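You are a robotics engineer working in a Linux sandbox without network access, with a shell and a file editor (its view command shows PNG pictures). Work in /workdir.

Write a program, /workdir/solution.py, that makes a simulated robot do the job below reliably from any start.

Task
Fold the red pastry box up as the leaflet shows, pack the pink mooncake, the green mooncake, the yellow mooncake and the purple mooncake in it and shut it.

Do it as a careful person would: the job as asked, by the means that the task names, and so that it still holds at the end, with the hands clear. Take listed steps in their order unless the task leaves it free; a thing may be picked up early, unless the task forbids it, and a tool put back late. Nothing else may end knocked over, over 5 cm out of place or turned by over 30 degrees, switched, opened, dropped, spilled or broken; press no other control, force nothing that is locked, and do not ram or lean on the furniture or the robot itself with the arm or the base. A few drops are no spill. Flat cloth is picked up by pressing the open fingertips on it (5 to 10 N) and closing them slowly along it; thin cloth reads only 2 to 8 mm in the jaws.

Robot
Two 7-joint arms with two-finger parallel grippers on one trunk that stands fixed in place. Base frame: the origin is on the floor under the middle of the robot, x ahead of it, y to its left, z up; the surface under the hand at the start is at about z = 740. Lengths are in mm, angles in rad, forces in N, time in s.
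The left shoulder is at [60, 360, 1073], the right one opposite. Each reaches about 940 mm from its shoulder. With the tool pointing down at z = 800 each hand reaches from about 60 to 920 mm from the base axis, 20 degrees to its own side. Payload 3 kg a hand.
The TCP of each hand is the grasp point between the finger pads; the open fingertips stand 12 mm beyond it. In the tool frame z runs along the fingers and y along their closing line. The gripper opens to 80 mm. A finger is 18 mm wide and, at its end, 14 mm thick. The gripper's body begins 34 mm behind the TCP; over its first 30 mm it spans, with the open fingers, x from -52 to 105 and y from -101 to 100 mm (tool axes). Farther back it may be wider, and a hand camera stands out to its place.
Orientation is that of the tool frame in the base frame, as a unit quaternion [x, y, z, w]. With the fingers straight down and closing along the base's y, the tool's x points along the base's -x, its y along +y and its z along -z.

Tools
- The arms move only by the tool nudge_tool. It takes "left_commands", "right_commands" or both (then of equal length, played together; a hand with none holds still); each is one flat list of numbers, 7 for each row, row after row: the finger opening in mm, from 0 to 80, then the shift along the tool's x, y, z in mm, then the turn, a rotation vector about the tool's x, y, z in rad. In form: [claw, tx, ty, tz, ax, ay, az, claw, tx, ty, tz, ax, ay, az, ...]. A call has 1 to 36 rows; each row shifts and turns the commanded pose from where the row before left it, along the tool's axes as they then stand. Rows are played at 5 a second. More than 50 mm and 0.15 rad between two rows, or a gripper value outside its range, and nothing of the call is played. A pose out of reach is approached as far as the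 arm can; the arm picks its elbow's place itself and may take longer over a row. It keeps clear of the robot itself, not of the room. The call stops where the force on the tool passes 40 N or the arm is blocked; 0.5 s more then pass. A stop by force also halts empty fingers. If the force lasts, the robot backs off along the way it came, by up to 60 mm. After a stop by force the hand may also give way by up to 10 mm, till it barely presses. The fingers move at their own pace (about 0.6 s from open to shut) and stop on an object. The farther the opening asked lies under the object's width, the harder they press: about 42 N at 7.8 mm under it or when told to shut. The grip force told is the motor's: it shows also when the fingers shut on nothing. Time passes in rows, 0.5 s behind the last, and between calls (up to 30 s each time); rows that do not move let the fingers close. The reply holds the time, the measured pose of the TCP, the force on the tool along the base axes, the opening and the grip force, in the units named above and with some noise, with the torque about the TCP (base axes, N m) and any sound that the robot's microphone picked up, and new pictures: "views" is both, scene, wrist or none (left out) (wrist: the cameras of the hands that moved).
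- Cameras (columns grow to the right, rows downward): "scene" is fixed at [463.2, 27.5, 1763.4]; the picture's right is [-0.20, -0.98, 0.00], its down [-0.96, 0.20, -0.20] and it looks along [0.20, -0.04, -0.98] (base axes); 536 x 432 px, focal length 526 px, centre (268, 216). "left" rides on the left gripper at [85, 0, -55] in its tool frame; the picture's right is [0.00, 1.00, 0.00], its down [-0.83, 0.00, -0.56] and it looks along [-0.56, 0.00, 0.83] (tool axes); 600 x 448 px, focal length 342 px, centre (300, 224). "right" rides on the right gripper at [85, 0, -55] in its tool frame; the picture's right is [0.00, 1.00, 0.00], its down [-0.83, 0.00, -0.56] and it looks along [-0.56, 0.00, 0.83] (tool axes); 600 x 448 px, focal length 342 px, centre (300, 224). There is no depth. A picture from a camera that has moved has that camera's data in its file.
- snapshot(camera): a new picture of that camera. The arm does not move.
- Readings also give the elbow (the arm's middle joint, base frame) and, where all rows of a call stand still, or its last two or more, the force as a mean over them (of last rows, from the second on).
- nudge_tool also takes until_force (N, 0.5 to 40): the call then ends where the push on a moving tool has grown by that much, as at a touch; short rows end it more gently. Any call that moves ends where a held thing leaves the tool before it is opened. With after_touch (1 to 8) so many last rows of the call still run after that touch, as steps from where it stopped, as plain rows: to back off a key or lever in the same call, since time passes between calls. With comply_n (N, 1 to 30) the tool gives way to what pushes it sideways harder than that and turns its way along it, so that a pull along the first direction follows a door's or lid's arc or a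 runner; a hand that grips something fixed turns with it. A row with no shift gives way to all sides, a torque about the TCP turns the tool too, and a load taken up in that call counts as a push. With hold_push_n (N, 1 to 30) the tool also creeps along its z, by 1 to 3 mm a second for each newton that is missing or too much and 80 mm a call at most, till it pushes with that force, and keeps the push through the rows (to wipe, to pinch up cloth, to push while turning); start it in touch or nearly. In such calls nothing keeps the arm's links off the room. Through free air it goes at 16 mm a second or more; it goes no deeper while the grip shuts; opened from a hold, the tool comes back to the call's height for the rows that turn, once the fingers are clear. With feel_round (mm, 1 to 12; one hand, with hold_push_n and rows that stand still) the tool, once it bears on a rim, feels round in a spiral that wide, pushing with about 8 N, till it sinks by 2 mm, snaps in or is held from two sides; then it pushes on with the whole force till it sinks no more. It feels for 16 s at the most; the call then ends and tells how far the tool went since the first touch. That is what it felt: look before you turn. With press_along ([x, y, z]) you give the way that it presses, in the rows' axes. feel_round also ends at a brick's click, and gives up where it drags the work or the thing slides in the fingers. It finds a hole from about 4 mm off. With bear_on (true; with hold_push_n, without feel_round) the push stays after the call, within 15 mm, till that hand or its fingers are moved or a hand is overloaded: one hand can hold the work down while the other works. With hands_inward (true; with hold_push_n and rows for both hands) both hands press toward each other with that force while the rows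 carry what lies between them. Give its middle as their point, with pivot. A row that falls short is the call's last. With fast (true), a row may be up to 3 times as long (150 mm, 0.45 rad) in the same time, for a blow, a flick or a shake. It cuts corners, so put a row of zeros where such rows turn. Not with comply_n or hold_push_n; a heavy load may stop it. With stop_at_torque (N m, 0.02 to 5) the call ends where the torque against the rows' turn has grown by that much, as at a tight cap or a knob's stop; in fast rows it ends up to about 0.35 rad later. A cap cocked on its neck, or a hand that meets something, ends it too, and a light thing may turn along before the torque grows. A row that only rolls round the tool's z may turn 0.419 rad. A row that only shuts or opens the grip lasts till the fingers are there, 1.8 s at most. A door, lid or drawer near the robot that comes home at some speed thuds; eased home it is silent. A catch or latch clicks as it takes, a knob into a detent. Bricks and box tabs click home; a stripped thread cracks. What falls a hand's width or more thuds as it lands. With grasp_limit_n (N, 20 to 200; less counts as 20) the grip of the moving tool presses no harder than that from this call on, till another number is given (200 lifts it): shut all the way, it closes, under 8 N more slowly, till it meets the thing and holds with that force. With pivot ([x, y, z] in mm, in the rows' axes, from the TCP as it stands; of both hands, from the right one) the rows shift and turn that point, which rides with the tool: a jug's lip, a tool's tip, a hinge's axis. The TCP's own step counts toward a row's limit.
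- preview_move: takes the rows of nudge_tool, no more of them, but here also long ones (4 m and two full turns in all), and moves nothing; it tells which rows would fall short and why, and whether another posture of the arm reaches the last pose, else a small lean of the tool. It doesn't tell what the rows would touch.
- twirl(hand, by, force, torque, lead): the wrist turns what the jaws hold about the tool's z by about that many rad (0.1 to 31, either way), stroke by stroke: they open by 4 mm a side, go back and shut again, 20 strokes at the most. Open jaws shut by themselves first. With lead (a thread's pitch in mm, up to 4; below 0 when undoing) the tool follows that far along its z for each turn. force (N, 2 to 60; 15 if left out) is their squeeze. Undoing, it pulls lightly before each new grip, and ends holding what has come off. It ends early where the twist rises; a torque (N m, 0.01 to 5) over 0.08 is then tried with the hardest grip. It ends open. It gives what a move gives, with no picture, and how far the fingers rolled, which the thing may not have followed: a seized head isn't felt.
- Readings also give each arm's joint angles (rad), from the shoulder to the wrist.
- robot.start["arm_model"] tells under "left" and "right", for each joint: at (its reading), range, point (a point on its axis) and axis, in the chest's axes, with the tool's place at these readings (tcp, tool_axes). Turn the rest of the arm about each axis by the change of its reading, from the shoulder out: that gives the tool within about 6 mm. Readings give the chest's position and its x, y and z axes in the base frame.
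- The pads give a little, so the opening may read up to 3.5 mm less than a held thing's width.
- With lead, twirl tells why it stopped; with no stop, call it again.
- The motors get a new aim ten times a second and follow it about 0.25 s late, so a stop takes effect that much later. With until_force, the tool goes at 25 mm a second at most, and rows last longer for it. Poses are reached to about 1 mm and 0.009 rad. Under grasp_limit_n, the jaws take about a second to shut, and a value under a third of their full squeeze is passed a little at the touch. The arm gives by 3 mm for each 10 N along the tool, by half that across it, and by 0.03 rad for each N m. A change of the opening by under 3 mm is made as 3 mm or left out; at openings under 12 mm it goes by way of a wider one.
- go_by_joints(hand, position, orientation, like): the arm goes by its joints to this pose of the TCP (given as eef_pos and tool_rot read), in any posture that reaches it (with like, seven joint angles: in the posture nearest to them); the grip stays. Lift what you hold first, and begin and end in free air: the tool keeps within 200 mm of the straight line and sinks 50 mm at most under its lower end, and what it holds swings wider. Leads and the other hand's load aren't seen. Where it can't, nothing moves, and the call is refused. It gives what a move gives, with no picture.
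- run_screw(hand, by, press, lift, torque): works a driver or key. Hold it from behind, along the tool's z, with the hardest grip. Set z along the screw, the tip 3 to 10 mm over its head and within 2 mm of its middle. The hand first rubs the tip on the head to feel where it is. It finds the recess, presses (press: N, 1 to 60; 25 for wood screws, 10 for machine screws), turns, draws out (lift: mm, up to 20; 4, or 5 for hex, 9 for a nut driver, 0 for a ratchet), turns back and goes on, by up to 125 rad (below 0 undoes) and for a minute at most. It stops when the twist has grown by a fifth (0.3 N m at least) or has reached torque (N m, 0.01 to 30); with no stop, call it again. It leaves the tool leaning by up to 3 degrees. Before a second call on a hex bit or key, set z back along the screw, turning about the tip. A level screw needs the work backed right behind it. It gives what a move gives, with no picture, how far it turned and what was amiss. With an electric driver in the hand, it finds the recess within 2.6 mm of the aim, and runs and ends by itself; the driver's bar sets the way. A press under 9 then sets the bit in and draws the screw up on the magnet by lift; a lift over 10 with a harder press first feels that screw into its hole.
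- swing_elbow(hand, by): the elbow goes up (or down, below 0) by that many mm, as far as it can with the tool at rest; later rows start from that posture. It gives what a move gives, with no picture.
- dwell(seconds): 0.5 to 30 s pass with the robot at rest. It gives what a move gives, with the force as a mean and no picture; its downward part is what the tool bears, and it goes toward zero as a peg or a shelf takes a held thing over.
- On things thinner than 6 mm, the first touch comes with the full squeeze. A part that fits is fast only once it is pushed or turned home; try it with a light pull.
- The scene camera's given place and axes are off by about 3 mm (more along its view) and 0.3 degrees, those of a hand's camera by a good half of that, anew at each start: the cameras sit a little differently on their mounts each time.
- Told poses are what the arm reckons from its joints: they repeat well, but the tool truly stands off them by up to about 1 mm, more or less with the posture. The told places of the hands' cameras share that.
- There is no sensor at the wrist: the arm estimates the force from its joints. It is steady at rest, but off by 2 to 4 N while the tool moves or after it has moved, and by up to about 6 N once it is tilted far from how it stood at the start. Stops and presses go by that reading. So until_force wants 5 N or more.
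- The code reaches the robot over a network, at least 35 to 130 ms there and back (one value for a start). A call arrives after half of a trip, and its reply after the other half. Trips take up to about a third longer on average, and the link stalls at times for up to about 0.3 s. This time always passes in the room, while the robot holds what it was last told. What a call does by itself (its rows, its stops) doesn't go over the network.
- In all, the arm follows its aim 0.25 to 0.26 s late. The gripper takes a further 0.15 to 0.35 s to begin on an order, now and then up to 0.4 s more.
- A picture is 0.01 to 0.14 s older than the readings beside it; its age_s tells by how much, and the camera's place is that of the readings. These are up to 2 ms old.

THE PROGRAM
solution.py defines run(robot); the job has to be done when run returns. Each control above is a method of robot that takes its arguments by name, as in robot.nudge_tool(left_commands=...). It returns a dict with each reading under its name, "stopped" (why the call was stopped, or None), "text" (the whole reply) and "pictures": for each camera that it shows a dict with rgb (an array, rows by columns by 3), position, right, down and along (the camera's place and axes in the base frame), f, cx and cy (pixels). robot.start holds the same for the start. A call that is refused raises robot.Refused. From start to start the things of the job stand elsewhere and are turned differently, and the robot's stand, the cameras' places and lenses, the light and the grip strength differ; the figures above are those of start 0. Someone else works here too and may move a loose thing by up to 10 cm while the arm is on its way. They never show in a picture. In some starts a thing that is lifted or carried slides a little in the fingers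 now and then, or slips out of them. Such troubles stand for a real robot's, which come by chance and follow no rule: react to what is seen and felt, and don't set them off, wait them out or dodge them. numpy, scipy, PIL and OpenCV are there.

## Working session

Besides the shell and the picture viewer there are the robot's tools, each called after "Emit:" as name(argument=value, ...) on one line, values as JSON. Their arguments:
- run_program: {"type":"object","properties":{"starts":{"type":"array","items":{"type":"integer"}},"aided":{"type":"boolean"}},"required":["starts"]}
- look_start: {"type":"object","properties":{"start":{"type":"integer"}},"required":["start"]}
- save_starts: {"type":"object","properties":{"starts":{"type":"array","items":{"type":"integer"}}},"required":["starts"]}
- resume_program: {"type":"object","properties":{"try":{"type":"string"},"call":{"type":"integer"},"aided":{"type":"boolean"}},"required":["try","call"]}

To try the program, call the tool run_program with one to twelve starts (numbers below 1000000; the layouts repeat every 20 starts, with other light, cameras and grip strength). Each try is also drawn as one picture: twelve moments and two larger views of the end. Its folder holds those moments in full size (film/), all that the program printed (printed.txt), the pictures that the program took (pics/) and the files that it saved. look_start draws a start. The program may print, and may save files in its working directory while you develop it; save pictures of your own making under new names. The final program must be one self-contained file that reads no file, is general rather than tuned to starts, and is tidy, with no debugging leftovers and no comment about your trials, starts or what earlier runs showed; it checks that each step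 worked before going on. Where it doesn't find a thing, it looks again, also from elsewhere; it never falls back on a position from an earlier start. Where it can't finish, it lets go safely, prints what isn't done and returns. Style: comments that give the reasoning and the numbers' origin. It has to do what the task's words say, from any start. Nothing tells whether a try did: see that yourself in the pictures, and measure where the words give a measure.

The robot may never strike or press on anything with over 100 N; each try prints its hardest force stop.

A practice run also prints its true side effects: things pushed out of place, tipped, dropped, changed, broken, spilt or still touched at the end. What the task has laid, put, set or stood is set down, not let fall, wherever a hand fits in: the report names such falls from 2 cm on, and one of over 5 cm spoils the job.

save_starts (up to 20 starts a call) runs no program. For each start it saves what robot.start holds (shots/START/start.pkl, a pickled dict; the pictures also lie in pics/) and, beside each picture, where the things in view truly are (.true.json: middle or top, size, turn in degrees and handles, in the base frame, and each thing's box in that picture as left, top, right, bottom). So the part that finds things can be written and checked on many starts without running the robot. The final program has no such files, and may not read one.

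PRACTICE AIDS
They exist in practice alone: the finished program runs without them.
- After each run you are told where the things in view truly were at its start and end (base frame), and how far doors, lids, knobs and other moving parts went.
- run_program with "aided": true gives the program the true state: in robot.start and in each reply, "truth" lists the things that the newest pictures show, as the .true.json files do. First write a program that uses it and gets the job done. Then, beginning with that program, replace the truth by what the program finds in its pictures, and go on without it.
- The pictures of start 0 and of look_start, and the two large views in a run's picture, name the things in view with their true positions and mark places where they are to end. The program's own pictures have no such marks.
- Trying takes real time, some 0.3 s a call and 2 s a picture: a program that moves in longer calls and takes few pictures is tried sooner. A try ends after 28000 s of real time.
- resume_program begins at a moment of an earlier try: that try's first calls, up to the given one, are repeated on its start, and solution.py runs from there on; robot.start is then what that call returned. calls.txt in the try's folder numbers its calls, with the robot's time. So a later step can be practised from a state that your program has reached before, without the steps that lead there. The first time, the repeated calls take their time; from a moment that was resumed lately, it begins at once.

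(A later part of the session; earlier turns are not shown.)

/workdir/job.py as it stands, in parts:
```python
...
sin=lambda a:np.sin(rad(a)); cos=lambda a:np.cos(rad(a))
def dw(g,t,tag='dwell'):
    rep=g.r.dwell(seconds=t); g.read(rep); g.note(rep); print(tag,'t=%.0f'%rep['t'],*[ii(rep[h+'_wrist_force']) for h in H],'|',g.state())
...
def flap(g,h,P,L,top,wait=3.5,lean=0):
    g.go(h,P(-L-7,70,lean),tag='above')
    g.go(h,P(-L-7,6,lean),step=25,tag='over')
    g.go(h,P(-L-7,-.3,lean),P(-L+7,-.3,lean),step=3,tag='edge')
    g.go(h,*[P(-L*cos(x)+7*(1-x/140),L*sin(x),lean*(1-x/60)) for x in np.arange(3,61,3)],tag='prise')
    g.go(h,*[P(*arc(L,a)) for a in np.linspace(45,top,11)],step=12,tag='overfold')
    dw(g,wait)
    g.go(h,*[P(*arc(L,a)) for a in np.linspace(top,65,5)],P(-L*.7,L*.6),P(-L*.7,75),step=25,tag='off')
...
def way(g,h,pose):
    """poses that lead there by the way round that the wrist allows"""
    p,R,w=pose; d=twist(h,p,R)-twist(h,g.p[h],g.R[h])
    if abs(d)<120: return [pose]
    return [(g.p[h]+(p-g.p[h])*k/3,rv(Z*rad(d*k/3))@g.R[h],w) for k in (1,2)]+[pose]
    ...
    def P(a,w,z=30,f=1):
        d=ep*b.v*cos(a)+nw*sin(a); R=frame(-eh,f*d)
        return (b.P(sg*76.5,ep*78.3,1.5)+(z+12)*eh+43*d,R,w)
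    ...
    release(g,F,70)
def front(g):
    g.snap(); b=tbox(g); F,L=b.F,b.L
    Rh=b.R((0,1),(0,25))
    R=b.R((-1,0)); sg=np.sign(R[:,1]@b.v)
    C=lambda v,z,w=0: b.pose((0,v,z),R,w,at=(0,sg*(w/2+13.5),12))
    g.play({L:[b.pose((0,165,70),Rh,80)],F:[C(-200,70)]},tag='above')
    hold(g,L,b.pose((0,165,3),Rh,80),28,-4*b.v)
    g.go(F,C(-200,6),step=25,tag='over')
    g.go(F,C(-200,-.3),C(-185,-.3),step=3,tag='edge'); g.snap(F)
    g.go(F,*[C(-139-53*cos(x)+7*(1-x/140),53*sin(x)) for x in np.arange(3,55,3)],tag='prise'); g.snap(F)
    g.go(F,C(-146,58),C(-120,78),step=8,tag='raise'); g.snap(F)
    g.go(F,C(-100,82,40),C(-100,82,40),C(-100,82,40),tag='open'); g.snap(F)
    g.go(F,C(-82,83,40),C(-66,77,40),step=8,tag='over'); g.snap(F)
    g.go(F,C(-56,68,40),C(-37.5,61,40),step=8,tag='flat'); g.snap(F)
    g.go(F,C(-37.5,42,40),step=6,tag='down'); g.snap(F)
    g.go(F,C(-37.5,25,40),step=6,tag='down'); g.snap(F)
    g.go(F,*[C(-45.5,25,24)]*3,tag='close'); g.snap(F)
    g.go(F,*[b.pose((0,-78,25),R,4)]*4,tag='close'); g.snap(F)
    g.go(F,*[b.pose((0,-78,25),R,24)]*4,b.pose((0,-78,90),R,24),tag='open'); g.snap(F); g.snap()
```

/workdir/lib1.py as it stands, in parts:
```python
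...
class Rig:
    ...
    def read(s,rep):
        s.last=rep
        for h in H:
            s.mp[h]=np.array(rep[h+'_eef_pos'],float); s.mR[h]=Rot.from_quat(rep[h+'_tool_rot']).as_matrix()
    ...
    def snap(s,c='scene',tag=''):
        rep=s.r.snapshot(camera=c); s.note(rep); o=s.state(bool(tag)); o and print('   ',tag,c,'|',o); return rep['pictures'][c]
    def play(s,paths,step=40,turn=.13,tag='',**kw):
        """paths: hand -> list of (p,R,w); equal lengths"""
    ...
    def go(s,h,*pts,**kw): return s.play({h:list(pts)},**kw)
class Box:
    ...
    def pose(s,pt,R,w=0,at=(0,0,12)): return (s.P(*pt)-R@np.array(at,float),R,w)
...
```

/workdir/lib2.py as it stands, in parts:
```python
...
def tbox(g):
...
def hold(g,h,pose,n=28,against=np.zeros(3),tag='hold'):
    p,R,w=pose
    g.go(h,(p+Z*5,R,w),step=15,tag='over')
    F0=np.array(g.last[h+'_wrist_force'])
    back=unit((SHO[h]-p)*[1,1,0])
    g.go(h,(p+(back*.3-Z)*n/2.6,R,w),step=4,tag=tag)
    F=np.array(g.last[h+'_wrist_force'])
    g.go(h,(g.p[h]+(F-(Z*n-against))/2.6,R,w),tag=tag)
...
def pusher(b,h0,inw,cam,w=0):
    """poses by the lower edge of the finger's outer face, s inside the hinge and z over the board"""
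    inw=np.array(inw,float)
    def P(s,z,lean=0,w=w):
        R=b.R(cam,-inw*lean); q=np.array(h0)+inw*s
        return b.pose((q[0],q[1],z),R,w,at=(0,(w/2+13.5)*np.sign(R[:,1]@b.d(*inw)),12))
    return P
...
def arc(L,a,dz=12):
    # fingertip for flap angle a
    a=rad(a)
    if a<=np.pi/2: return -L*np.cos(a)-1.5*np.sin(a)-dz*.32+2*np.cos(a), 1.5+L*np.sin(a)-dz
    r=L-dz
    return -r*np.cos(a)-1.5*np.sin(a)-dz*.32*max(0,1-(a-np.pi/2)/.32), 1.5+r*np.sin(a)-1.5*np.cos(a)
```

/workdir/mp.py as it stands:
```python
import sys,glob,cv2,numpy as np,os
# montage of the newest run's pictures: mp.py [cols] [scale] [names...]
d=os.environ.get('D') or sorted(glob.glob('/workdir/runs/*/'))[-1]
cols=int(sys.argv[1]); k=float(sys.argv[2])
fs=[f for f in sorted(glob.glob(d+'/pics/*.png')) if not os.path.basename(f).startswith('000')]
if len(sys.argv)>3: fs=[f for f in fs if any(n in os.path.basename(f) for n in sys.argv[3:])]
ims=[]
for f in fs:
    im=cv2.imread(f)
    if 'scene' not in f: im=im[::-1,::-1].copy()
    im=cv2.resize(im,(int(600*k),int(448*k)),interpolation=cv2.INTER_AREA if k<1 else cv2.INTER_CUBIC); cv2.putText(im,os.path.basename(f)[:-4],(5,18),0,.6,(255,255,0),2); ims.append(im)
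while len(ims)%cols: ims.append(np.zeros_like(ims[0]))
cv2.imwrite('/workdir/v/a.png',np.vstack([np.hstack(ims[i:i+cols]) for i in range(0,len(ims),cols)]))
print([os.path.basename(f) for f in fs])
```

View /workdir/v/a.png

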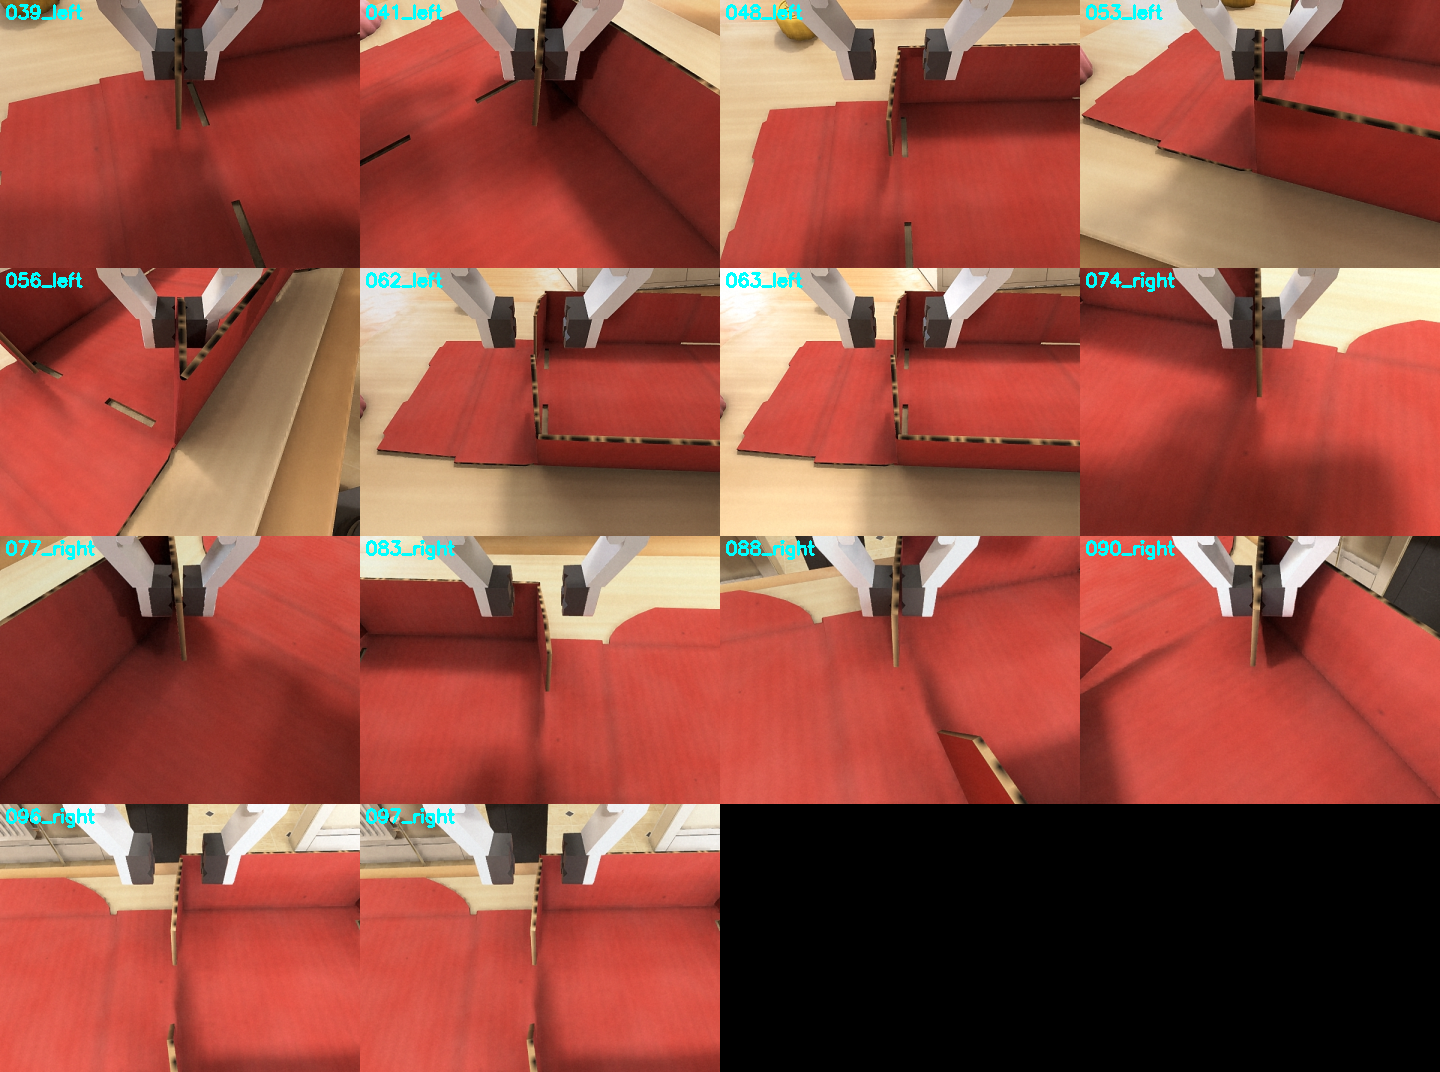

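```bash
cd /workdir && tail -2 runs/016_start3/calls.txt
cat > solution.py <<'E'
import sys
sys.path.insert(0,'/workdir')
from job import *
def run(robot):
    g=Rig(robot); g.snap('scene','s')
    front(g)
    g.snap('scene','end')
E
python3 - <<'E'
s=open('/workdir/job.py').read()
s=s.replace("""    g.play({L:[b.pose((0,165,70),Rh,80)],F:[C(-200,70)]},tag='above')""","""    g.go(F,*way(g,F,C(-200,70))); g.go(L,*way(g,L,b.pose((0,165,70),Rh,80)))""")
open('/workdir/job.py','w').write(s)
E
```

```text
79 137.9 s nudge_tool
80 137.9 s snapshot
```

Emit:
resume_program(try="016_start3", call=80, aided=true)

```text
start 3: the program ran to its end; ended at 172 s after 32 calls; force stops 0; side effects: pastry box lid is still touched; picture: runs/017_start3/film.png
truly, at the start (base frame, mm): red pastry box middle [587.0, 116.0, 750.0], turned 180.0 degrees; pink mooncake middle [513.0, 362.0, 760.0], turned 149.0 degrees; red pastry box inside top [587.0, 114.0, 752.0], turned 180.0 degrees; green mooncake middle [546.0, -371.0, 757.0], turned -61.0 degrees; yellow mooncake middle [737.0, 293.0, 760.0], turned -5.0 degrees; purple mooncake middle [748.0, -278.0, 759.0], turned -95.0 degrees; red pastry box lid flap middle [585.0, -194.0, 750.0], turned to 0.0 degrees (shut 90.0, open 0.0); red pastry box right lid wing middle [493.0, -98.0, 750.0], turned to 0.0 degrees (shut 90.0, open 0.0); red pastry box lid middle [585.0, -95.0, 750.0], turned to 0.0 degrees (shut 90.0, open 0.0); red pastry box left lid wing middle [678.0, -99.0, 750.0], turned to 0.0 degrees (shut 90.0, open 0.0); red pastry box right back ear middle [483.0, 9.0, 750.0], turned to 0.0 degrees (shut 90.0, open 0.0); red pastry box back wall middle [586.0, 8.0, 750.0], turned to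 -0.0 degrees (shut 90.0, open 0.0); red pastry box right front ear middle [484.0, 224.0, 750.0], turned to -0.0 degrees (shut 90.0, open 0.0); maple pastry board middle [586.0, 22.0, 744.0], turned -90.0 degrees; red pastry box inner wall middle [588.0, 283.0, 750.0], turned to 0.0 degrees (shut 90.0, open 0.0); red pastry box wall top middle [588.0, 254.0, 750.0], turned to 0.0 degrees (shut 90.0, open 0.0)
truly, at the end (base frame, mm): red pastry box middle [550.0, 114.0, 751.0], turned 179.0 degrees; pink mooncake middle [514.0, 362.0, 760.0], turned 149.0 degrees; red pastry box inside top [550.0, 112.0, 752.0], turned 179.0 degrees; green mooncake middle [547.0, -372.0, 757.0], turned -61.0 degrees; yellow mooncake middle [737.0, 293.0, 760.0], turned -5.0 degrees; purple mooncake middle [750.0, -278.0, 759.0], turned -96.0 degrees; red pastry box lid middle [546.0, -98.0, 750.0], turned to 0.1 degrees (shut 90.0, open 0.0); red pastry box back wall middle [548.0, 5.0, 750.0], turned to 0.1 degrees (shut 90.0, open 0.0); red pastry box right front ear middle [499.0, 196.0, 783.0], turned to 83.7 degrees (shut 90.0, open 0.0); red pastry box left front ear middle [606.0, 194.0, 784.0], turned to 82.5 degrees (shut 90.0, open 0.0); maple pastry board middle [586.0, 22.0, 744.0], turned -90.0 degrees; red pastry box left lid wing middle [638.0, -103.0, 751.0], turned to 0.1 degrees (shut 90.0, open 0.0); red pastry box right lid wing middle [453.0, -99.0, 751.0], turned to 0.2 degrees (shut 90.0, open 0.0); red pastry box front wall middle [553.0, 222.0, 751.0], turned to -0.7 degrees (shut 90.0, open 0.0); red pastry box left back ear middle [603.0, 30.0, 783.0], turned to 81.2 degrees (shut 90.0, open 0.0); red pastry box inner wall middle [554.0, 267.0, 777.0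], turned to 3.1 degrees (shut 90.0, open 0.0)
truly, parts that move: red pastry box lid flap turns from 90 (shut) to 0 (open) degrees: 0 at the start, 0 to 0.1 on the way, 0.1 at the end; red pastry box right lid wing turns from 90 (shut) to 0 (open) degrees: 0 at the start, 0 to 0.2 on the way, 0.2 at the end; red pastry box lid turns from 90 (shut) to 0 (open) degrees: 0 at the start, 0 to 0.9 on the way, 0.1 at the end; red pastry box left lid wing turns from 90 (shut) to 0 (open) degrees: 0 at the start, 0 to 0.1 on the way, 0.1 at the end; red pastry box right back ear turns from 90 (shut) to 0 (open) degrees: 0 at the start, -0.5 to 146.2 on the way, 83.5 at the end; red pastry box back wall turns from 90 (shut) to 0 (open) degrees: -0 at the start, -0.3 to 5.2 on the way, 0.1 at the end; red pastry box right front ear turns from 90 (shut) to 0 (open) degrees: -0 at the start, -0.5 to 147.5 on the way, 83.7 at the end; red pastry box inner wall turns from 90 (shut) to 0 (open) degrees: 0 at the start, 0 to 16.1 on the way, 3.1 at the end
```

```bash
cd /workdir && ./lg; python3 mp.py 4 .6 left right
```

```text
/workdir/runs/017_start3/
    s scene | rFE=84 lFE=83 rBE=84 lBE=81 rS=78 box=550,114,751,179,t0
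over t=146 r e-1,0,1 F2,1,1 | 
hold t=148 r e3,1,14 F-3,2,34 | 
hold t=148 r e3,-2,12 F0,-1,29 | 
over t=150 l e0,-1,1 F1,0,-1 | 
edge t=152 l e0,6,0 F0,16,-1 | 
prise t=156 l e0,3,2 F1,8,4 | IW=16 WT=38
raise t=158 l e0,0,1 F0,3,-1 | WT=75 FW=12 BW=3 box=550,113,755,179,t3
open t=160 l e0,0,1 F2,2,-2 w39.7,0.1 | IW=14 WT=94 BW=5 box=550,113,760,179,t6
over t=161 l e0,0,0 F0,1,-1 w40.0,0.0 | IW=3 WT=53 FW=-1 BW=0 box=550,113,751,179,t0
flat t=163 l e-1,0,0 F1,1,-1 w40.0,0.1 | 
down t=164 l e-1,-1,0 F0,1,-1 w40.0,0.0 | 
down t=166 l e0,0,0 F1,1,-1 w40.0,0.1 | 
close t=167 l e-1,0,0 F1,1,-1 w24.0,0.1 | 
close t=169 l e-1,0,0 F0,-1,-1 w4.1,0.1 | 
open t=172 l e0,-1,-1 F-1,1,-1 w24.0,0.1 | 
    end scene | IW=3 rFE=84 lFE=82 lBE=81 box=550,114,751,179,t0
['113_left.png', '116_left.png', '118_left.png', '120_left.png', '122_left.png', '124_left.png', '127_left.png', '129_left.png', '131_left.png', '133_left.png', '135_left.png']
```

View /workdir/v/a.png

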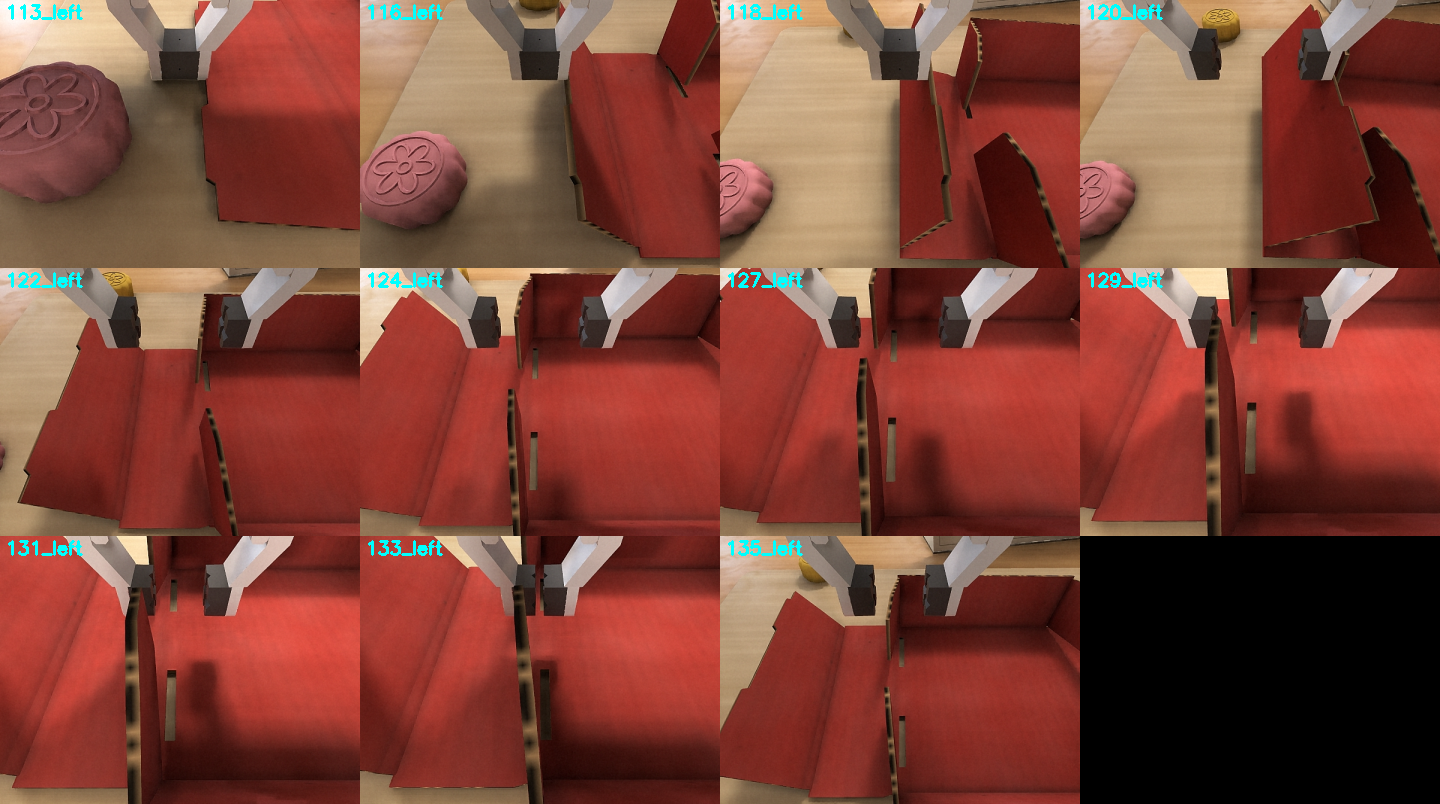

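```bash
cd /workdir && python3 - <<'E'
s=open('/workdir/job.py').read()
a=s.index('def front(')
s=s[:a]+'''def front(g,sd=-1):
    g.snap(); b=tbox(g); F,L=b.F,b.L
    Rh=b.R((0,1),(0,40))
    R=b.R((sd,0)) if 0 else b.R((-1,0)); sg=np.sign(R[:,1]@b.v)
    C=lambda v,z,w=0: b.pose((0,v,z),R,w,at=(0,sg*(w/2+13.5),12))
    Hd=lambda u,z: b.pose((u,62,z),Rh,0,at=(9,0,12))
    g.go(F,*way(g,F,C(-200,70))); g.go(L,*way(g,L,Hd(86,80)))
    hold(g,L,Hd(86,55),18); g.snap(L)
    g.go(L,(g.p[L]-9*b.u+Z*1,Rh,0),step=3,tag='right'); g.snap(L); g.snap()
    g.go(F,C(-200,6),step=25,tag='over')
    g.go(F,C(-200,-.3),C(-187,-.3),step=3,tag='edge'); g.snap(F)
    A=lambda x: C(-81.5-(105.5-x/30)*cos(x),(105.5-x/30)*sin(x))
    for a0 in (0,24,48):
        g.go(F,*[A(x) for x in np.arange(a0+2,a0+25,2)],tag='prise'); g.snap(F)
    g.go(F,C(-102,84),step=8,tag='raise'); g.snap(F)
    g.go(F,C(-82,83,40),C(-82,83,40),C(-82,83,40),tag='open'); g.snap(F)
    g.go(F,C(-66,77,40),step=8,tag='over'); g.snap(F)
    g.go(F,C(-56,68,40),C(-37.5,61,40),step=8,tag='flat'); g.snap(F)
    g.go(F,C(-37.5,42,40),step=6,tag='down'); g.snap(F)
    g.go(F,C(-37.5,25,40),step=6,tag='down'); g.snap(F)
    g.go(F,*[C(-45.5,25,24)]*3,tag='close'); g.snap(F)
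    g.go(F,*[b.pose((0,-78,25),R,4)]*4,tag='close'); g.snap(F)
    g.go(F,*[b.pose((0,-78,25),R,24)]*4,b.pose((0,-78,90),R,24),tag='open'); g.snap(F); g.snap()
'''
open('/workdir/job.py','w').write(s)
E
```

```text
(no output)
```

Emit:
resume_program(try="016_start3", call=80, aided=true)

```text
start 3: the program ran to its end; ended at 169 s after 31 calls; force stops 1, the hardest at 50 N; side effects: pastry box inner is still touched; pastry box left side is still touched; picture: runs/018_start3/film.png
truly, at the start (base frame, mm): red pastry box middle [587.0, 116.0, 750.0], turned 180.0 degrees; pink mooncake middle [513.0, 362.0, 760.0], turned 149.0 degrees; red pastry box inside top [587.0, 114.0, 752.0], turned 180.0 degrees; green mooncake middle [546.0, -371.0, 757.0], turned -61.0 degrees; yellow mooncake middle [737.0, 293.0, 760.0], turned -5.0 degrees; purple mooncake middle [748.0, -278.0, 759.0], turned -95.0 degrees; red pastry box lid flap middle [585.0, -194.0, 750.0], turned to 0.0 degrees (shut 90.0, open 0.0); red pastry box right lid wing middle [493.0, -98.0, 750.0], turned to 0.0 degrees (shut 90.0, open 0.0); red pastry box lid middle [585.0, -95.0, 750.0], turned to 0.0 degrees (shut 90.0, open 0.0); red pastry box left lid wing middle [678.0, -99.0, 750.0], turned to 0.0 degrees (shut 90.0, open 0.0); red pastry box right back ear middle [483.0, 9.0, 750.0], turned to 0.0 degrees (shut 90.0, open 0.0); red pastry box back wall middle [586.0, 8.0, 750.0], turned to -0.0 degrees (shut 90.0, open 0.0); red pastry box right front ear middle [484.0, 224.0, 750.0], turned to -0.0 degrees (shut 90.0, open 0.0); maple pastry board middle [586.0, 22.0, 744.0], turned -90.0 degrees; red pastry box inner wall middle [588.0, 283.0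, 750.0], turned to 0.0 degrees (shut 90.0, open 0.0); red pastry box wall top middle [588.0, 254.0, 750.0], turned to 0.0 degrees (shut 90.0, open 0.0)
truly, at the end (base frame, mm): red pastry box middle [550.0, 105.0, 750.0], turned -180.0 degrees; red pastry box inside top [550.0, 104.0, 752.0], turned -180.0 degrees; green mooncake middle [546.0, -372.0, 757.0], turned -61.0 degrees; yellow mooncake middle [737.0, 293.0, 760.0], turned -5.0 degrees; purple mooncake middle [750.0, -278.0, 759.0], turned -96.0 degrees; red pastry box wall top middle [550.0, 180.0, 805.0], turned to 63.0 degrees (shut 90.0, open 0.0); red pastry box inner wall middle [550.0, 152.0, 811.0], turned to 11.9 degrees (shut 90.0, open 0.0); red pastry box front wall middle [550.0, 185.0, 777.0], turned to 93.6 degrees (shut 90.0, open 0.0); red pastry box left back ear middle [602.0, 23.0, 781.0], turned to 81.4 degrees (shut 90.0, open 0.0); red pastry box left front ear middle [604.0, 171.0, 781.0], turned to 115.6 degrees (shut 90.0, open 0.0); red pastry box right front ear middle [495.0, 169.0, 781.0], turned to 119.6 degrees (shut 90.0, open 0.0); red pastry box left side middle [631.0, 106.0, 777.0], turned to 81.0 degrees (shut 90.0, open 0.0); maple pastry board middle [586.0, 22.0, 744.0], turned -90.0 degrees; red pastry box back wall middle [550.0, -3.0, 751.0], turned to 0.2 degrees (shut 90.0, open 0.0); red pastry box right side middle [470.0, 105.0, 777.0], turned to 81.3 degrees (shut 90.0, open 0.0); red pastry box right back ear middle [499.0, 24.0, 781.0], turned to 83.4 degrees (shut 90.0, open 0.0)
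truly, parts that move: red pastry box lid flap turns from 90 (shut) to 0 (open) degrees: 0 at the start, 0 to 0 on the way, 0 at the end; red pastry box right lid wing turns from 90 (shut) to 0 (open) degrees: 0 at the start, 0 to 0 on the way, 0 at the end; red pastry box lid turns from 90 (shut) to 0 (open) degrees: 0 at the start, 0 to 0 on the way, 0 at the end; red pastry box left lid wing turns from 90 (shut) to 0 (open) degrees: 0 at the start, 0 to 0.1 on the way, 0.1 at the end; red pastry box right back ear turns from 90 (shut) to 0 (open) degrees: 0 at the start, 0 to 83.5 on the way, 83.4 at the end; red pastry box back wall turns from 90 (shut) to 0 (open) degrees: -0 at the start, -0 to 0.3 on the way, 0.2 at the end; red pastry box right front ear turns from 90 (shut) to 0 (open) degrees: -0 at the start, -0 to 119.9 on the way, 119.6 at the end; red pastry box inner wall turns from 90 (shut) to 0 (open) degrees: 0 at the start, 0 to 14.5 on the way, 11.9 at the end
```

```bash
cd /workdir && ./lg; python3 mp.py 4 .6 left right
```

```text
/workdir/runs/018_start3/
    s scene | rFE=84 lFE=83 rBE=84 lBE=81 rS=78 box=550,114,751,179,t0
over t=146 r e0,-1,1 F3,-2,1 | lS=77
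hold t=147 r e2,0,5 F3,0,9 | lS=75
hold t=148 r e3,0,7 F4,1,14 | lS=72
right t=149 r e3,-1,8 F3,-2,12 | lS=82
over t=150 l e0,0,1 F0,1,-1 | 
edge t=153 l e-1,4,1 F-2,10,1 | 
prise t=156 l e-1,1,0 F-1,8,0 | IW=11 WT=12 FW=12 box=549,112,750,179,t0
prise t=159 l e0,2,1 F-2,6,0 | IW=14 WT=15 FW=33
prise t=162 l e-1,0,1 F0,3,0 | IW=10 WT=18 FW=58
raise t=163 l e0,1,4 F-3,6,9 | IW=12 FW=62
     left | WT=21
open t=164 l e0,0,0 F1,1,0 w39.7,0.0 | IW=6 WT=14 FW=83 rFE=88 lFE=88
over t=165 l e0,0,1 F-1,4,3 w39.4,0.1 | IW=8 WT=19 FW=92 rFE=101 lFE=105
flat t=167 l e-1,6,2 F-4,15,8 w36.7,0.1 | IW=14 WT=58 FW=94 rFE=114 lFE=121 rS=80 box=549,107,750,180,t0
down t=168 l e1,4,20 r0.03 F0,4,6 w39.4,0.0 STOP stopped in row 4 (left hand): the force on the tool passed its limit at 50 N (the readings are from after the  | IW=12 WT=63 rFE=120 lFE=116 box=550,105,750,-180,t0
['112_right.png', '114_right.png', '118_left.png', '120_left.png', '123_left.png', '125_left.png', '127_left.png', '129_left.png', '131_left.png', '133_left.png', '137_left.png']
```

View /workdir/v/a.png

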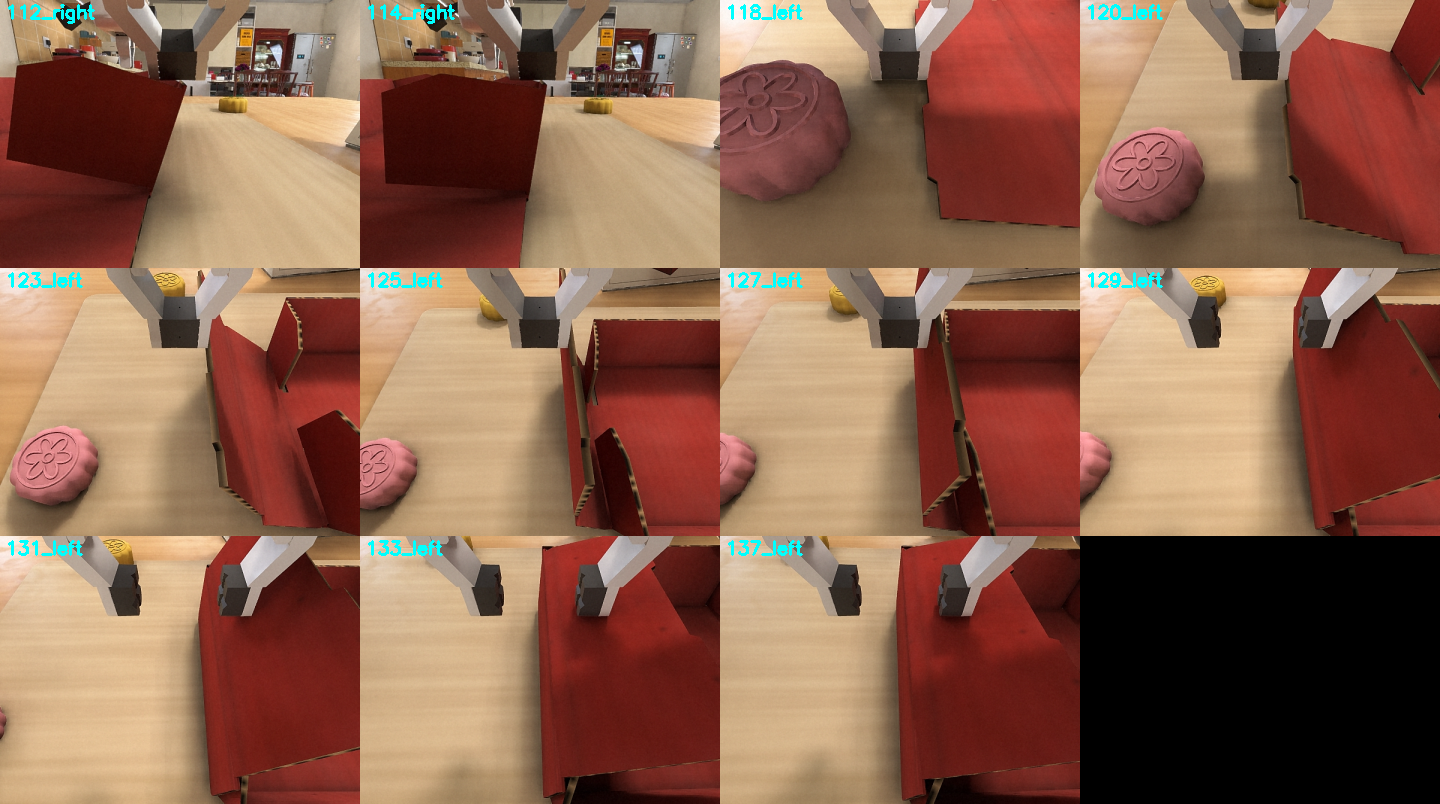

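```bash
cd /workdir && cat > solution.py <<'E'
import sys
sys.path.insert(0,'/workdir')
from job import *
def run(robot):
    g=Rig(robot); g.snap('scene','s')
    b=tbox(g); F,L=b.F,b.L
    Rh=b.R((0,1),(0,25)); P=pusher(b,(-76.5,45),(1,0),(0,-1))
    g.play({L:[b.pose((0,165,80),Rh,80)],F:[P(-60,70)]})
    hold(g,L,b.pose((0,165,3),Rh,80),28,-4*b.u)
    g.snap(F)
    flap(g,F,P,53,125); g.snap(F); g.snap()
    for top in (160,172):
        g.go(F,P(-45,70),P(-45,30))
        g.go(F,*[P(*arc(53,a)) for a in np.linspace(60,140,7)],*[P(*arc(53,a)) for a in np.linspace(142,top,12)],step=12,tag=f'overfold{top}')
        dw(g,1.5); dw(g,3)
        g.go(F,*[P(*arc(53,a)) for a in np.linspace(top,65,5)],P(-37,32),P(-37,75),step=25,tag='off'); g.snap(F)
E
cat > lg <<'E'
#!/bin/bash
for d in $(ls -d /workdir/runs/*/ | sort | tail -${1:-1}); do echo $d; cut -c1-${W:-200} $d/log.txt | grep -E "${G:-.}"; tail -5 $d/printed.txt; done
E
```

```text
(no output)
```

Emit:
run_program(starts=[23,2,9,17], aided=true)

```text
start 23: the program ran to its end; ended at 54 s after 27 calls; force stops 0; side effects: pastry box lid is still touched; picture: runs/019_start23/film.png
truly, at the start (base frame, mm): red pastry box middle [587.0, 116.0, 750.0], turned 180.0 degrees; pink mooncake middle [513.0, 362.0, 760.0], turned 149.0 degrees; red pastry box inside top [587.0, 114.0, 752.0], turned 180.0 degrees; green mooncake middle [546.0, -371.0, 757.0], turned -61.0 degrees; yellow mooncake middle [737.0, 293.0, 760.0], turned -5.0 degrees; purple mooncake middle [748.0, -278.0, 759.0], turned -95.0 degrees; red pastry box lid flap middle [585.0, -194.0, 750.0], turned to 0.0 degrees (shut 90.0, open 0.0); red pastry box lid middle [585.0, -95.0, 750.0], turned to 0.0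 degrees (shut 90.0, open 0.0); red pastry box left lid wing middle [678.0, -99.0, 750.0], turned to 0.0 degrees (shut 90.0, open 0.0); red pastry box right lid wing middle [493.0, -98.0, 750.0], turned to 0.0 degrees (shut 90.0, open 0.0); red pastry box back wall middle [586.0, 8.0, 750.0], turned to -0.0 degrees (shut 90.0, open 0.0); maple pastry board middle [586.0, 22.0, 744.0], turned -90.0 degrees; red pastry box left back ear middle [689.0, 8.0, 750.0], turned to 0.0 degrees (shut 90.0, open 0.0); red pastry box right back ear middle [483.0, 9.0, 750.0], turned to 0.0 degrees (shut 90.0, open 0.0); red pastry box right front ear middle [484.0, 224.0, 750.0], turned to -0.0 degrees (shut 90.0, open 0.0); red pastry box wall top middle [588.0, 254.0, 750.0], turned to 0.0 degrees (shut 90.0, open 0.0)
truly, at the end (base frame, mm): red pastry box middle [589.0, 114.0, 750.0], turned 179.0 degrees; pink mooncake middle [513.0, 362.0, 760.0], turned 149.0 degrees; red pastry box inside top [589.0, 112.0, 752.0], turned 179.0 degrees; yellow mooncake middle [737.0, 293.0, 760.0], turned -5.0 degrees; purple mooncake middle [749.0, -278.0, 759.0], turned -95.0 degrees; red pastry box lid middle [584.0, -97.0, 750.0], turned to 0.0 degrees (shut 90.0, open 0.0); red pastry box back wall middle [587.0, 6.0, 750.0], turned to -0.0 degrees (shut 90.0, open 0.0); maple pastry board middle [586.0, 22.0, 744.0], turned -90.0 degrees; red pastry box right back ear middle [495.0, 15.0, 778.0], turned to -37.8 degrees (shut 90.0, open 0.0); red pastry box right side middle [515.0, 116.0, 777.0], turned to 94.7 degrees (shut 90.0, open 0.0); red pastry box left lid wing middle [677.0, -103.0, 751.0], turned to 0.1 degrees (shut 90.0, open 0.0); red pastry box right lid wing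 middle [492.0, -99.0, 751.0], turned to 0.1 degrees (shut 90.0, open 0.0); red pastry box left back ear middle [690.0, 4.0, 751.0], turned to 0.3 degrees (shut 90.0, open 0.0); red pastry box lid flap middle [582.0, -196.0, 750.0], turned to 0.0 degrees (shut 90.0, open 0.0); red pastry box right front ear middle [500.0, 217.0, 778.0], turned to -37.7 degrees (shut 90.0, open 0.0); red pastry box left side middle [693.0, 111.0, 751.0], turned to 0.0 degrees (shut 90.0, open 0.0)
truly, parts that move: red pastry box lid flap turns from 90 (shut) to 0 (open) degrees: 0 at the start, 0 to 0 on the way, 0 at the end; red pastry box lid turns from 90 (shut) to 0 (open) degrees: 0 at the start, 0 to 0 on the way, 0 at the end; red pastry box left lid wing turns from 90 (shut) to 0 (open) degrees: 0 at the start, 0 to 0.1 on the way, 0.1 at the end; red pastry box right lid wing turns from 90 (shut) to 0 (open) degrees: 0 at the start, 0 to 0.1 on the way, 0.1 at the end; red pastry box back wall turns from 90 (shut) to 0 (open) degrees: -0 at the start, -0 to -0 on the way, -0 at the end; red pastry box left back ear turns from 90 (shut) to 0 (open) degrees: 0 at the start, 0 to 0.3 on the way, 0.3 at the end; red pastry box right back ear turns from 90 (shut) to 0 (open) degrees: 0 at the start, -74.2 to 0 on the way, -37.8 at the end; red pastry box right front ear turns from 90 (shut) to 0 (open) degrees: -0 at the start, -73.9 to -0 on the way, -37.7 at the end

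start 2: the program ran to its end; ended at 55 s after 27 calls; force stops 0; side effects: pastry box lid is still touched; picture: runs/019_start2/film.png
truly, at the start (base frame, mm): red pastry box middle [512.0, 59.0, 750.0], turned 179.0 degrees; pink mooncake middle [530.0, 360.0, 757.0], turned -153.0 degrees; red pastry box inside top [512.0, 58.0, 752.0], turned 179.0 degrees; green mooncake middle [433.0, -378.0, 760.0], turned -26.0 degrees; yellow mooncake middle [609.0, 360.0, 757.0], turned 136.0 degrees; purple mooncake middle [620.0, -272.0, 760.0], turned 111.0 degrees; red pastry box lid flap middle [510.0, -250.0, 750.0], turned to 0.0 degrees (shut 90.0, open 0.0); red pastry box lid middle [511.0, -152.0, 750.0], turned to 0.0 degrees (shut 90.0, open 0.0); red pastry box left lid wing middle [603.0, -156.0, 750.0], turned to 0.0 degrees (shut 90.0, open 0.0); red pastry box left front ear middle [616.0, 166.0, 750.0], turned to -0.0 degrees (shut 90.0, open 0.0); red pastry box inner wall middle [514.0, 227.0, 750.0], turned to 0.0 degrees (shut 90.0, open 0.0); red pastry box wall top middle [514.0, 198.0, 750.0], turned to -0.0 degrees (shut 90.0, open 0.0); red pastry box right lid wing middle [418.0, -154.0, 750.0], turned to 0.0 degrees (shut 90.0, open 0.0); red pastry box front wall middle [513.0, 168.0, 750.0], turned to -0.0 degrees (shut 90.0, open 0.0); red pastry box back wall middle [511.0, -49.0, 750.0], turned to -0.0 degrees (shut 90.0, open 0.0); red pastry box left back ear middle [614.0, -49.0, 750.0], turned to 0.0 degrees (shut 90.0, open 0.0)
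truly, at the end (base frame, mm): red pastry box middle [516.0, 58.0, 750.0], turned 179.0 degrees; pink mooncake middle [530.0, 361.0, 757.0], turned -153.0 degrees; red pastry box inside top [516.0, 56.0, 752.0], turned 179.0 degrees; green mooncake middle [432.0, -378.0, 760.0], turned -26.0 degrees; yellow mooncake middle [609.0, 360.0, 757.0], turned 136.0 degrees; red pastry box lid middle [511.0, -153.0, 750.0], turned to 0.0 degrees (shut 90.0, open 0.0); red pastry box back wall middle [513.0, -50.0, 750.0], turned to -0.0 degrees (shut 90.0, open 0.0); maple pastry board middle [512.0, -34.0, 744.0], turned -91.0 degrees; red pastry box right back ear middle [421.0, -41.0, 779.0], turned to -38.6 degrees (shut 90.0, open 0.0); red pastry box right side middle [442.0, 60.0, 777.0], turned to 95.0 degrees (shut 90.0, open 0.0); red pastry box right lid wing middle [418.0, -154.0, 751.0], turned to 0.2 degrees (shut 90.0, open 0.0); red pastry box left lid wing middle [603.0, -159.0, 751.0], turned to 0.1 degrees (shut 90.0, open 0.0); red pastry box left back ear middle [616.0, -52.0, 751.0], turned to 0.3 degrees (shut 90.0, open 0.0); red pastry box lid flap middle [508.0, -251.0, 750.0], turned to 0.0 degrees (shut 90.0, open 0.0); red pastry box left side middle [619.0, 55.0, 751.0], turned to 0.0 degrees (shut 90.0, open 0.0); red pastry box front wall middle [519.0, 166.0, 751.0], turned to 0.0 degrees (shut 90.0, open 0.0)
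truly, parts that move: red pastry box lid flap turns from 90 (shut) to 0 (open) degrees: 0 at the start, 0 to 0 on the way, 0 at the end; red pastry box lid turns from 90 (shut) to 0 (open) degrees: 0 at the start, 0 to 0.1 on the way, 0 at the end; red pastry box left lid wing turns from 90 (shut) to 0 (open) degrees: 0 at the start, 0 to 0.1 on the way, 0.1 at the end; red pastry box left front ear turns from 90 (shut) to 0 (open) degrees: -0 at the start, -0 to -0 on the way, -0 at the end; red pastry box inner wall turns from 90 (shut) to 0 (open) degrees: 0 at the start, 0 to 0 on the way, 0 at the end; red pastry box wall top turns from 90 (shut) to 0 (open) degrees: -0 at the start, -0 to -0 on the way, -0 at the end; red pastry box right lid wing turns from 90 (shut) to 0 (open) degrees: 0 at the start, 0 to 0.2 on the way, 0.2 at the end; red pastry box front wall turns from 90 (shut) to 0 (open) degrees: -0 at the start, -0 to -0 on the way, 0 at the end

start 9: the program ran to its end; ended at 53 s after 27 calls; force stops 0; side effects: pastry box lid is still touched; picture: runs/019_start9/film.png
truly, at the start (base frame, mm): red pastry box middle [562.0, 203.0, 750.0], turned -179.0 degrees; pink mooncake middle [457.0, 459.0, 760.0], turned 132.0 degrees; red pastry box inside top [562.0, 201.0, 752.0], turned -179.0 degrees; green mooncake middle [543.0, -248.0, 760.0], turned -122.0 degrees; yellow mooncake middle [664.0, 446.0, 760.0], turned -27.0 degrees; purple mooncake middle [618.0, -170.0, 760.0], turned -161.0 degrees; red pastry box right lid wing middle [471.0, -12.0, 750.0], turned to 0.0 degrees (shut 90.0, open 0.0); red pastry box lid middle [564.0, -8.0, 750.0], turned to 0.0 degrees (shut 90.0, open 0.0); red pastry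 box lid flap middle [565.0, -106.0, 750.0], turned to 0.0 degrees (shut 90.0, open 0.0); red pastry box right back ear middle [460.0, 95.0, 750.0], turned to 0.0 degrees (shut 90.0, open 0.0); red pastry box right front ear middle [458.0, 310.0, 750.0], turned to -0.0 degrees (shut 90.0, open 0.0); red pastry box back wall middle [563.0, 95.0, 750.0], turned to -0.0 degrees (shut 90.0, open 0.0); red pastry box left lid wing middle [656.0, -11.0, 750.0], turned to 0.0 degrees (shut 90.0, open 0.0); maple pastry board middle [563.0, 109.0, 744.0], turned -89.0 degrees; red pastry box wall top middle [560.0, 341.0, 750.0], turned to -0.0 degrees (shut 90.0, open 0.0); red pastry box right side middle [459.0, 202.0, 750.0], turned to -0.0 degrees (shut 90.0, open 0.0)
truly, at the end (base frame, mm): red pastry box middle [565.0, 201.0, 750.0], turned 180.0 degrees; pink mooncake middle [457.0, 459.0, 760.0], turned 132.0 degrees; red pastry box inside top [565.0, 199.0, 752.0], turned 180.0 degrees; green mooncake middle [543.0, -248.0, 760.0], turned -122.0 degrees; yellow mooncake middle [664.0, 446.0, 760.0], turned -27.0 degrees; red pastry box lid middle [564.0, -10.0, 750.0], turned to 0.0 degrees (shut 90.0, open 0.0); red pastry box back wall middle [564.0, 93.0, 750.0], turned to -0.0 degrees (shut 90.0, open 0.0); maple pastry board middle [563.0, 109.0, 744.0], turned -89.0 degrees; red pastry box right back ear middle [472.0, 100.0, 778.0], turned to -37.2 degrees (shut 90.0, open 0.0); red pastry box right side middle [490.0, 201.0, 777.0], turned to 94.5 degrees (shut 90.0, open 0.0); red pastry box right lid wing middle [471.0, -13.0, 751.0], turned to 0.1 degrees (shut 90.0, open 0.0); red pastry box left lid wing middle [656.0, -14.0, 751.0], turned to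 0.1 degrees (shut 90.0, open 0.0); red pastry box left back ear middle [667.0, 93.0, 751.0], turned to 0.0 degrees (shut 90.0, open 0.0); red pastry box lid flap middle [563.0, -109.0, 750.0], turned to 0.0 degrees (shut 90.0, open 0.0); red pastry box right front ear middle [473.0, 303.0, 778.0], turned to -37.0 degrees (shut 90.0, open 0.0); red pastry box left side middle [668.0, 201.0, 751.0], turned to 0.0 degrees (shut 90.0, open 0.0)
truly, parts that move: red pastry box right lid wing turns from 90 (shut) to 0 (open) degrees: 0 at the start, 0 to 0.1 on the way, 0.1 at the end; red pastry box lid turns from 90 (shut) to 0 (open) degrees: 0 at the start, 0 to 0.1 on the way, 0 at the end; red pastry box lid flap turns from 90 (shut) to 0 (open) degrees: 0 at the start, 0 to 0 on the way, 0 at the end; red pastry box right back ear turns from 90 (shut) to 0 (open) degrees: 0 at the start, -73.3 to 0 on the way, -37.2 at the end; red pastry box right front ear turns from 90 (shut) to 0 (open) degrees: -0 at the start, -73 to -0 on the way, -37 at the end; red pastry box back wall turns from 90 (shut) to 0 (open) degrees: -0 at the start, -0 to -0 on the way, -0 at the end; red pastry box left lid wing turns from 90 (shut) to 0 (open) degrees: 0 at the start, 0 to 0.1 on the way, 0.1 at the end; red pastry box wall top turns from 90 (shut) to 0 (open) degrees: -0 at the start, -0 to -0 on the way, -0 at the end

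start 17: the program ran to its end; ended at 53 s after 27 calls; force stops 0; side effects: pastry box lid is still touched; picture: runs/019_start17/film.png
truly, at the start (base frame, mm): red pastry box middle [500.0, -10.0, 750.0], turned -178.0 degrees; pink mooncake middle [438.0, 289.0, 757.0], turned 159.0 degrees; red pastry box inside top [500.0, -12.0, 752.0], turned -178.0 degrees; green mooncake middle [460.0, -394.0, 760.0], turned 86.0 degrees; yellow mooncake middle [627.0, 223.0, 760.0], turned -49.0 degrees; purple mooncake middle [647.0, -348.0, 760.0], turned -125.0 degrees; red pastry box left lid wing middle [600.0, -221.0, 750.0], turned to 0.0 degrees (shut 90.0, open 0.0); red pastry box lid flap middle [511.0, -319.0, 750.0], turned to 0.0 degrees (shut 90.0, open 0.0); red pastry box lid middle [507.0, -221.0, 750.0], turned to 0.0 degrees (shut 90.0, open 0.0); red pastry box right lid wing middle [415.0, -228.0, 750.0], turned to 0.0 degrees (shut 90.0, open 0.0); red pastry box left back ear middle [607.0, -114.0, 750.0], turned to 0.0 degrees (shut 90.0, open 0.0); red pastry box back wall middle [504.0, -118.0, 750.0], turned to -0.0 degrees (shut 90.0, open 0.0); maple pastry board middle [503.0, -104.0, 744.0], turned -88.0 degrees; red pastry box left front ear middle [599.0, 101.0, 750.0], turned to -0.0 degrees (shut 90.0, open 0.0); red pastry box right back ear middle [401.0, -121.0, 750.0], turned to 0.0 degrees (shut 90.0, open 0.0); red pastry box inner wall middle [494.0, 157.0, 750.0], turned to 0.0 degrees (shut 90.0, open 0.0)
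truly, at the end (base frame, mm): red pastry box middle [501.0, -11.0, 750.0], turned -179.0 degrees; pink mooncake middle [438.0, 289.0, 757.0], turned 159.0 degrees; red pastry box inside top [501.0, -13.0, 752.0], turned -179.0 degrees; yellow mooncake middle [627.0, 223.0, 760.0], turned -49.0 degrees; purple mooncake middle [647.0, -348.0, 760.0], turned -125.0 degrees; red pastry box lid middle [506.0, -222.0, 750.0], turned to 0.0 degrees (shut 90.0, open 0.0); red pastry box back wall middle [504.0, -119.0, 750.0], turned to -0.0 degrees (shut 90.0, open 0.0); maple pastry board middle [503.0, -104.0, 744.0], turned -88.0 degrees; red pastry box right back ear middle [411.0, -115.0, 778.0], turned to -37.7 degrees (shut 90.0, open 0.0); red pastry box right side middle [427.0, -13.0, 777.0], turned to 94.7 degrees (shut 90.0, open 0.0); red pastry box right lid wing middle [414.0, -228.0, 751.0], turned to 0.1 degrees (shut 90.0, open 0.0); red pastry box left lid wing middle [599.0, -223.0, 751.0], turned to 0.1 degrees (shut 90.0, open 0.0); red pastry box left back ear middle [607.0, -116.0, 751.0], turned to 0.5 degrees (shut 90.0, open 0.0); red pastry box lid flap middle [509.0, -321.0, 750.0], turned to 0.0 degrees (shut 90.0, open 0.0); red pastry box right front ear middle [406.0, 88.0, 778.0], turned to -37.6 degrees (shut 90.0, open 0.0); red pastry box left side middle [604.0, -9.0, 750.0], turned to -0.0 degrees (shut 90.0, open 0.0)
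truly, parts that move: red pastry box left lid wing turns from 90 (shut) to 0 (open) degrees: 0 at the start, 0 to 0.1 on the way, 0.1 at the end; red pastry box lid flap turns from 90 (shut) to 0 (open) degrees: 0 at the start, 0 to 0 on the way, 0 at the end; red pastry box lid turns from 90 (shut) to 0 (open) degrees: 0 at the start, 0 to 0 on the way, 0 at the end; red pastry box right lid wing turns from 90 (shut) to 0 (open) degrees: 0 at the start, 0 to 0.1 on the way, 0.1 at the end; red pastry box left back ear turns from 90 (shut) to 0 (open) degrees: 0 at the start, 0 to 0.5 on the way, 0.5 at the end; red pastry box back wall turns from 90 (shut) to 0 (open) degrees: -0 at the start, -0 to 0.2 on the way, -0 at the end; red pastry box left front ear turns from 90 (shut) to 0 (open) degrees: -0 at the start, -0 to -0 on the way, -0 at the end; red pastry box right back ear turns from 90 (shut) to 0 (open) degrees: 0 at the start, -73.9 to 0 on the way, -37.7 at the end
```

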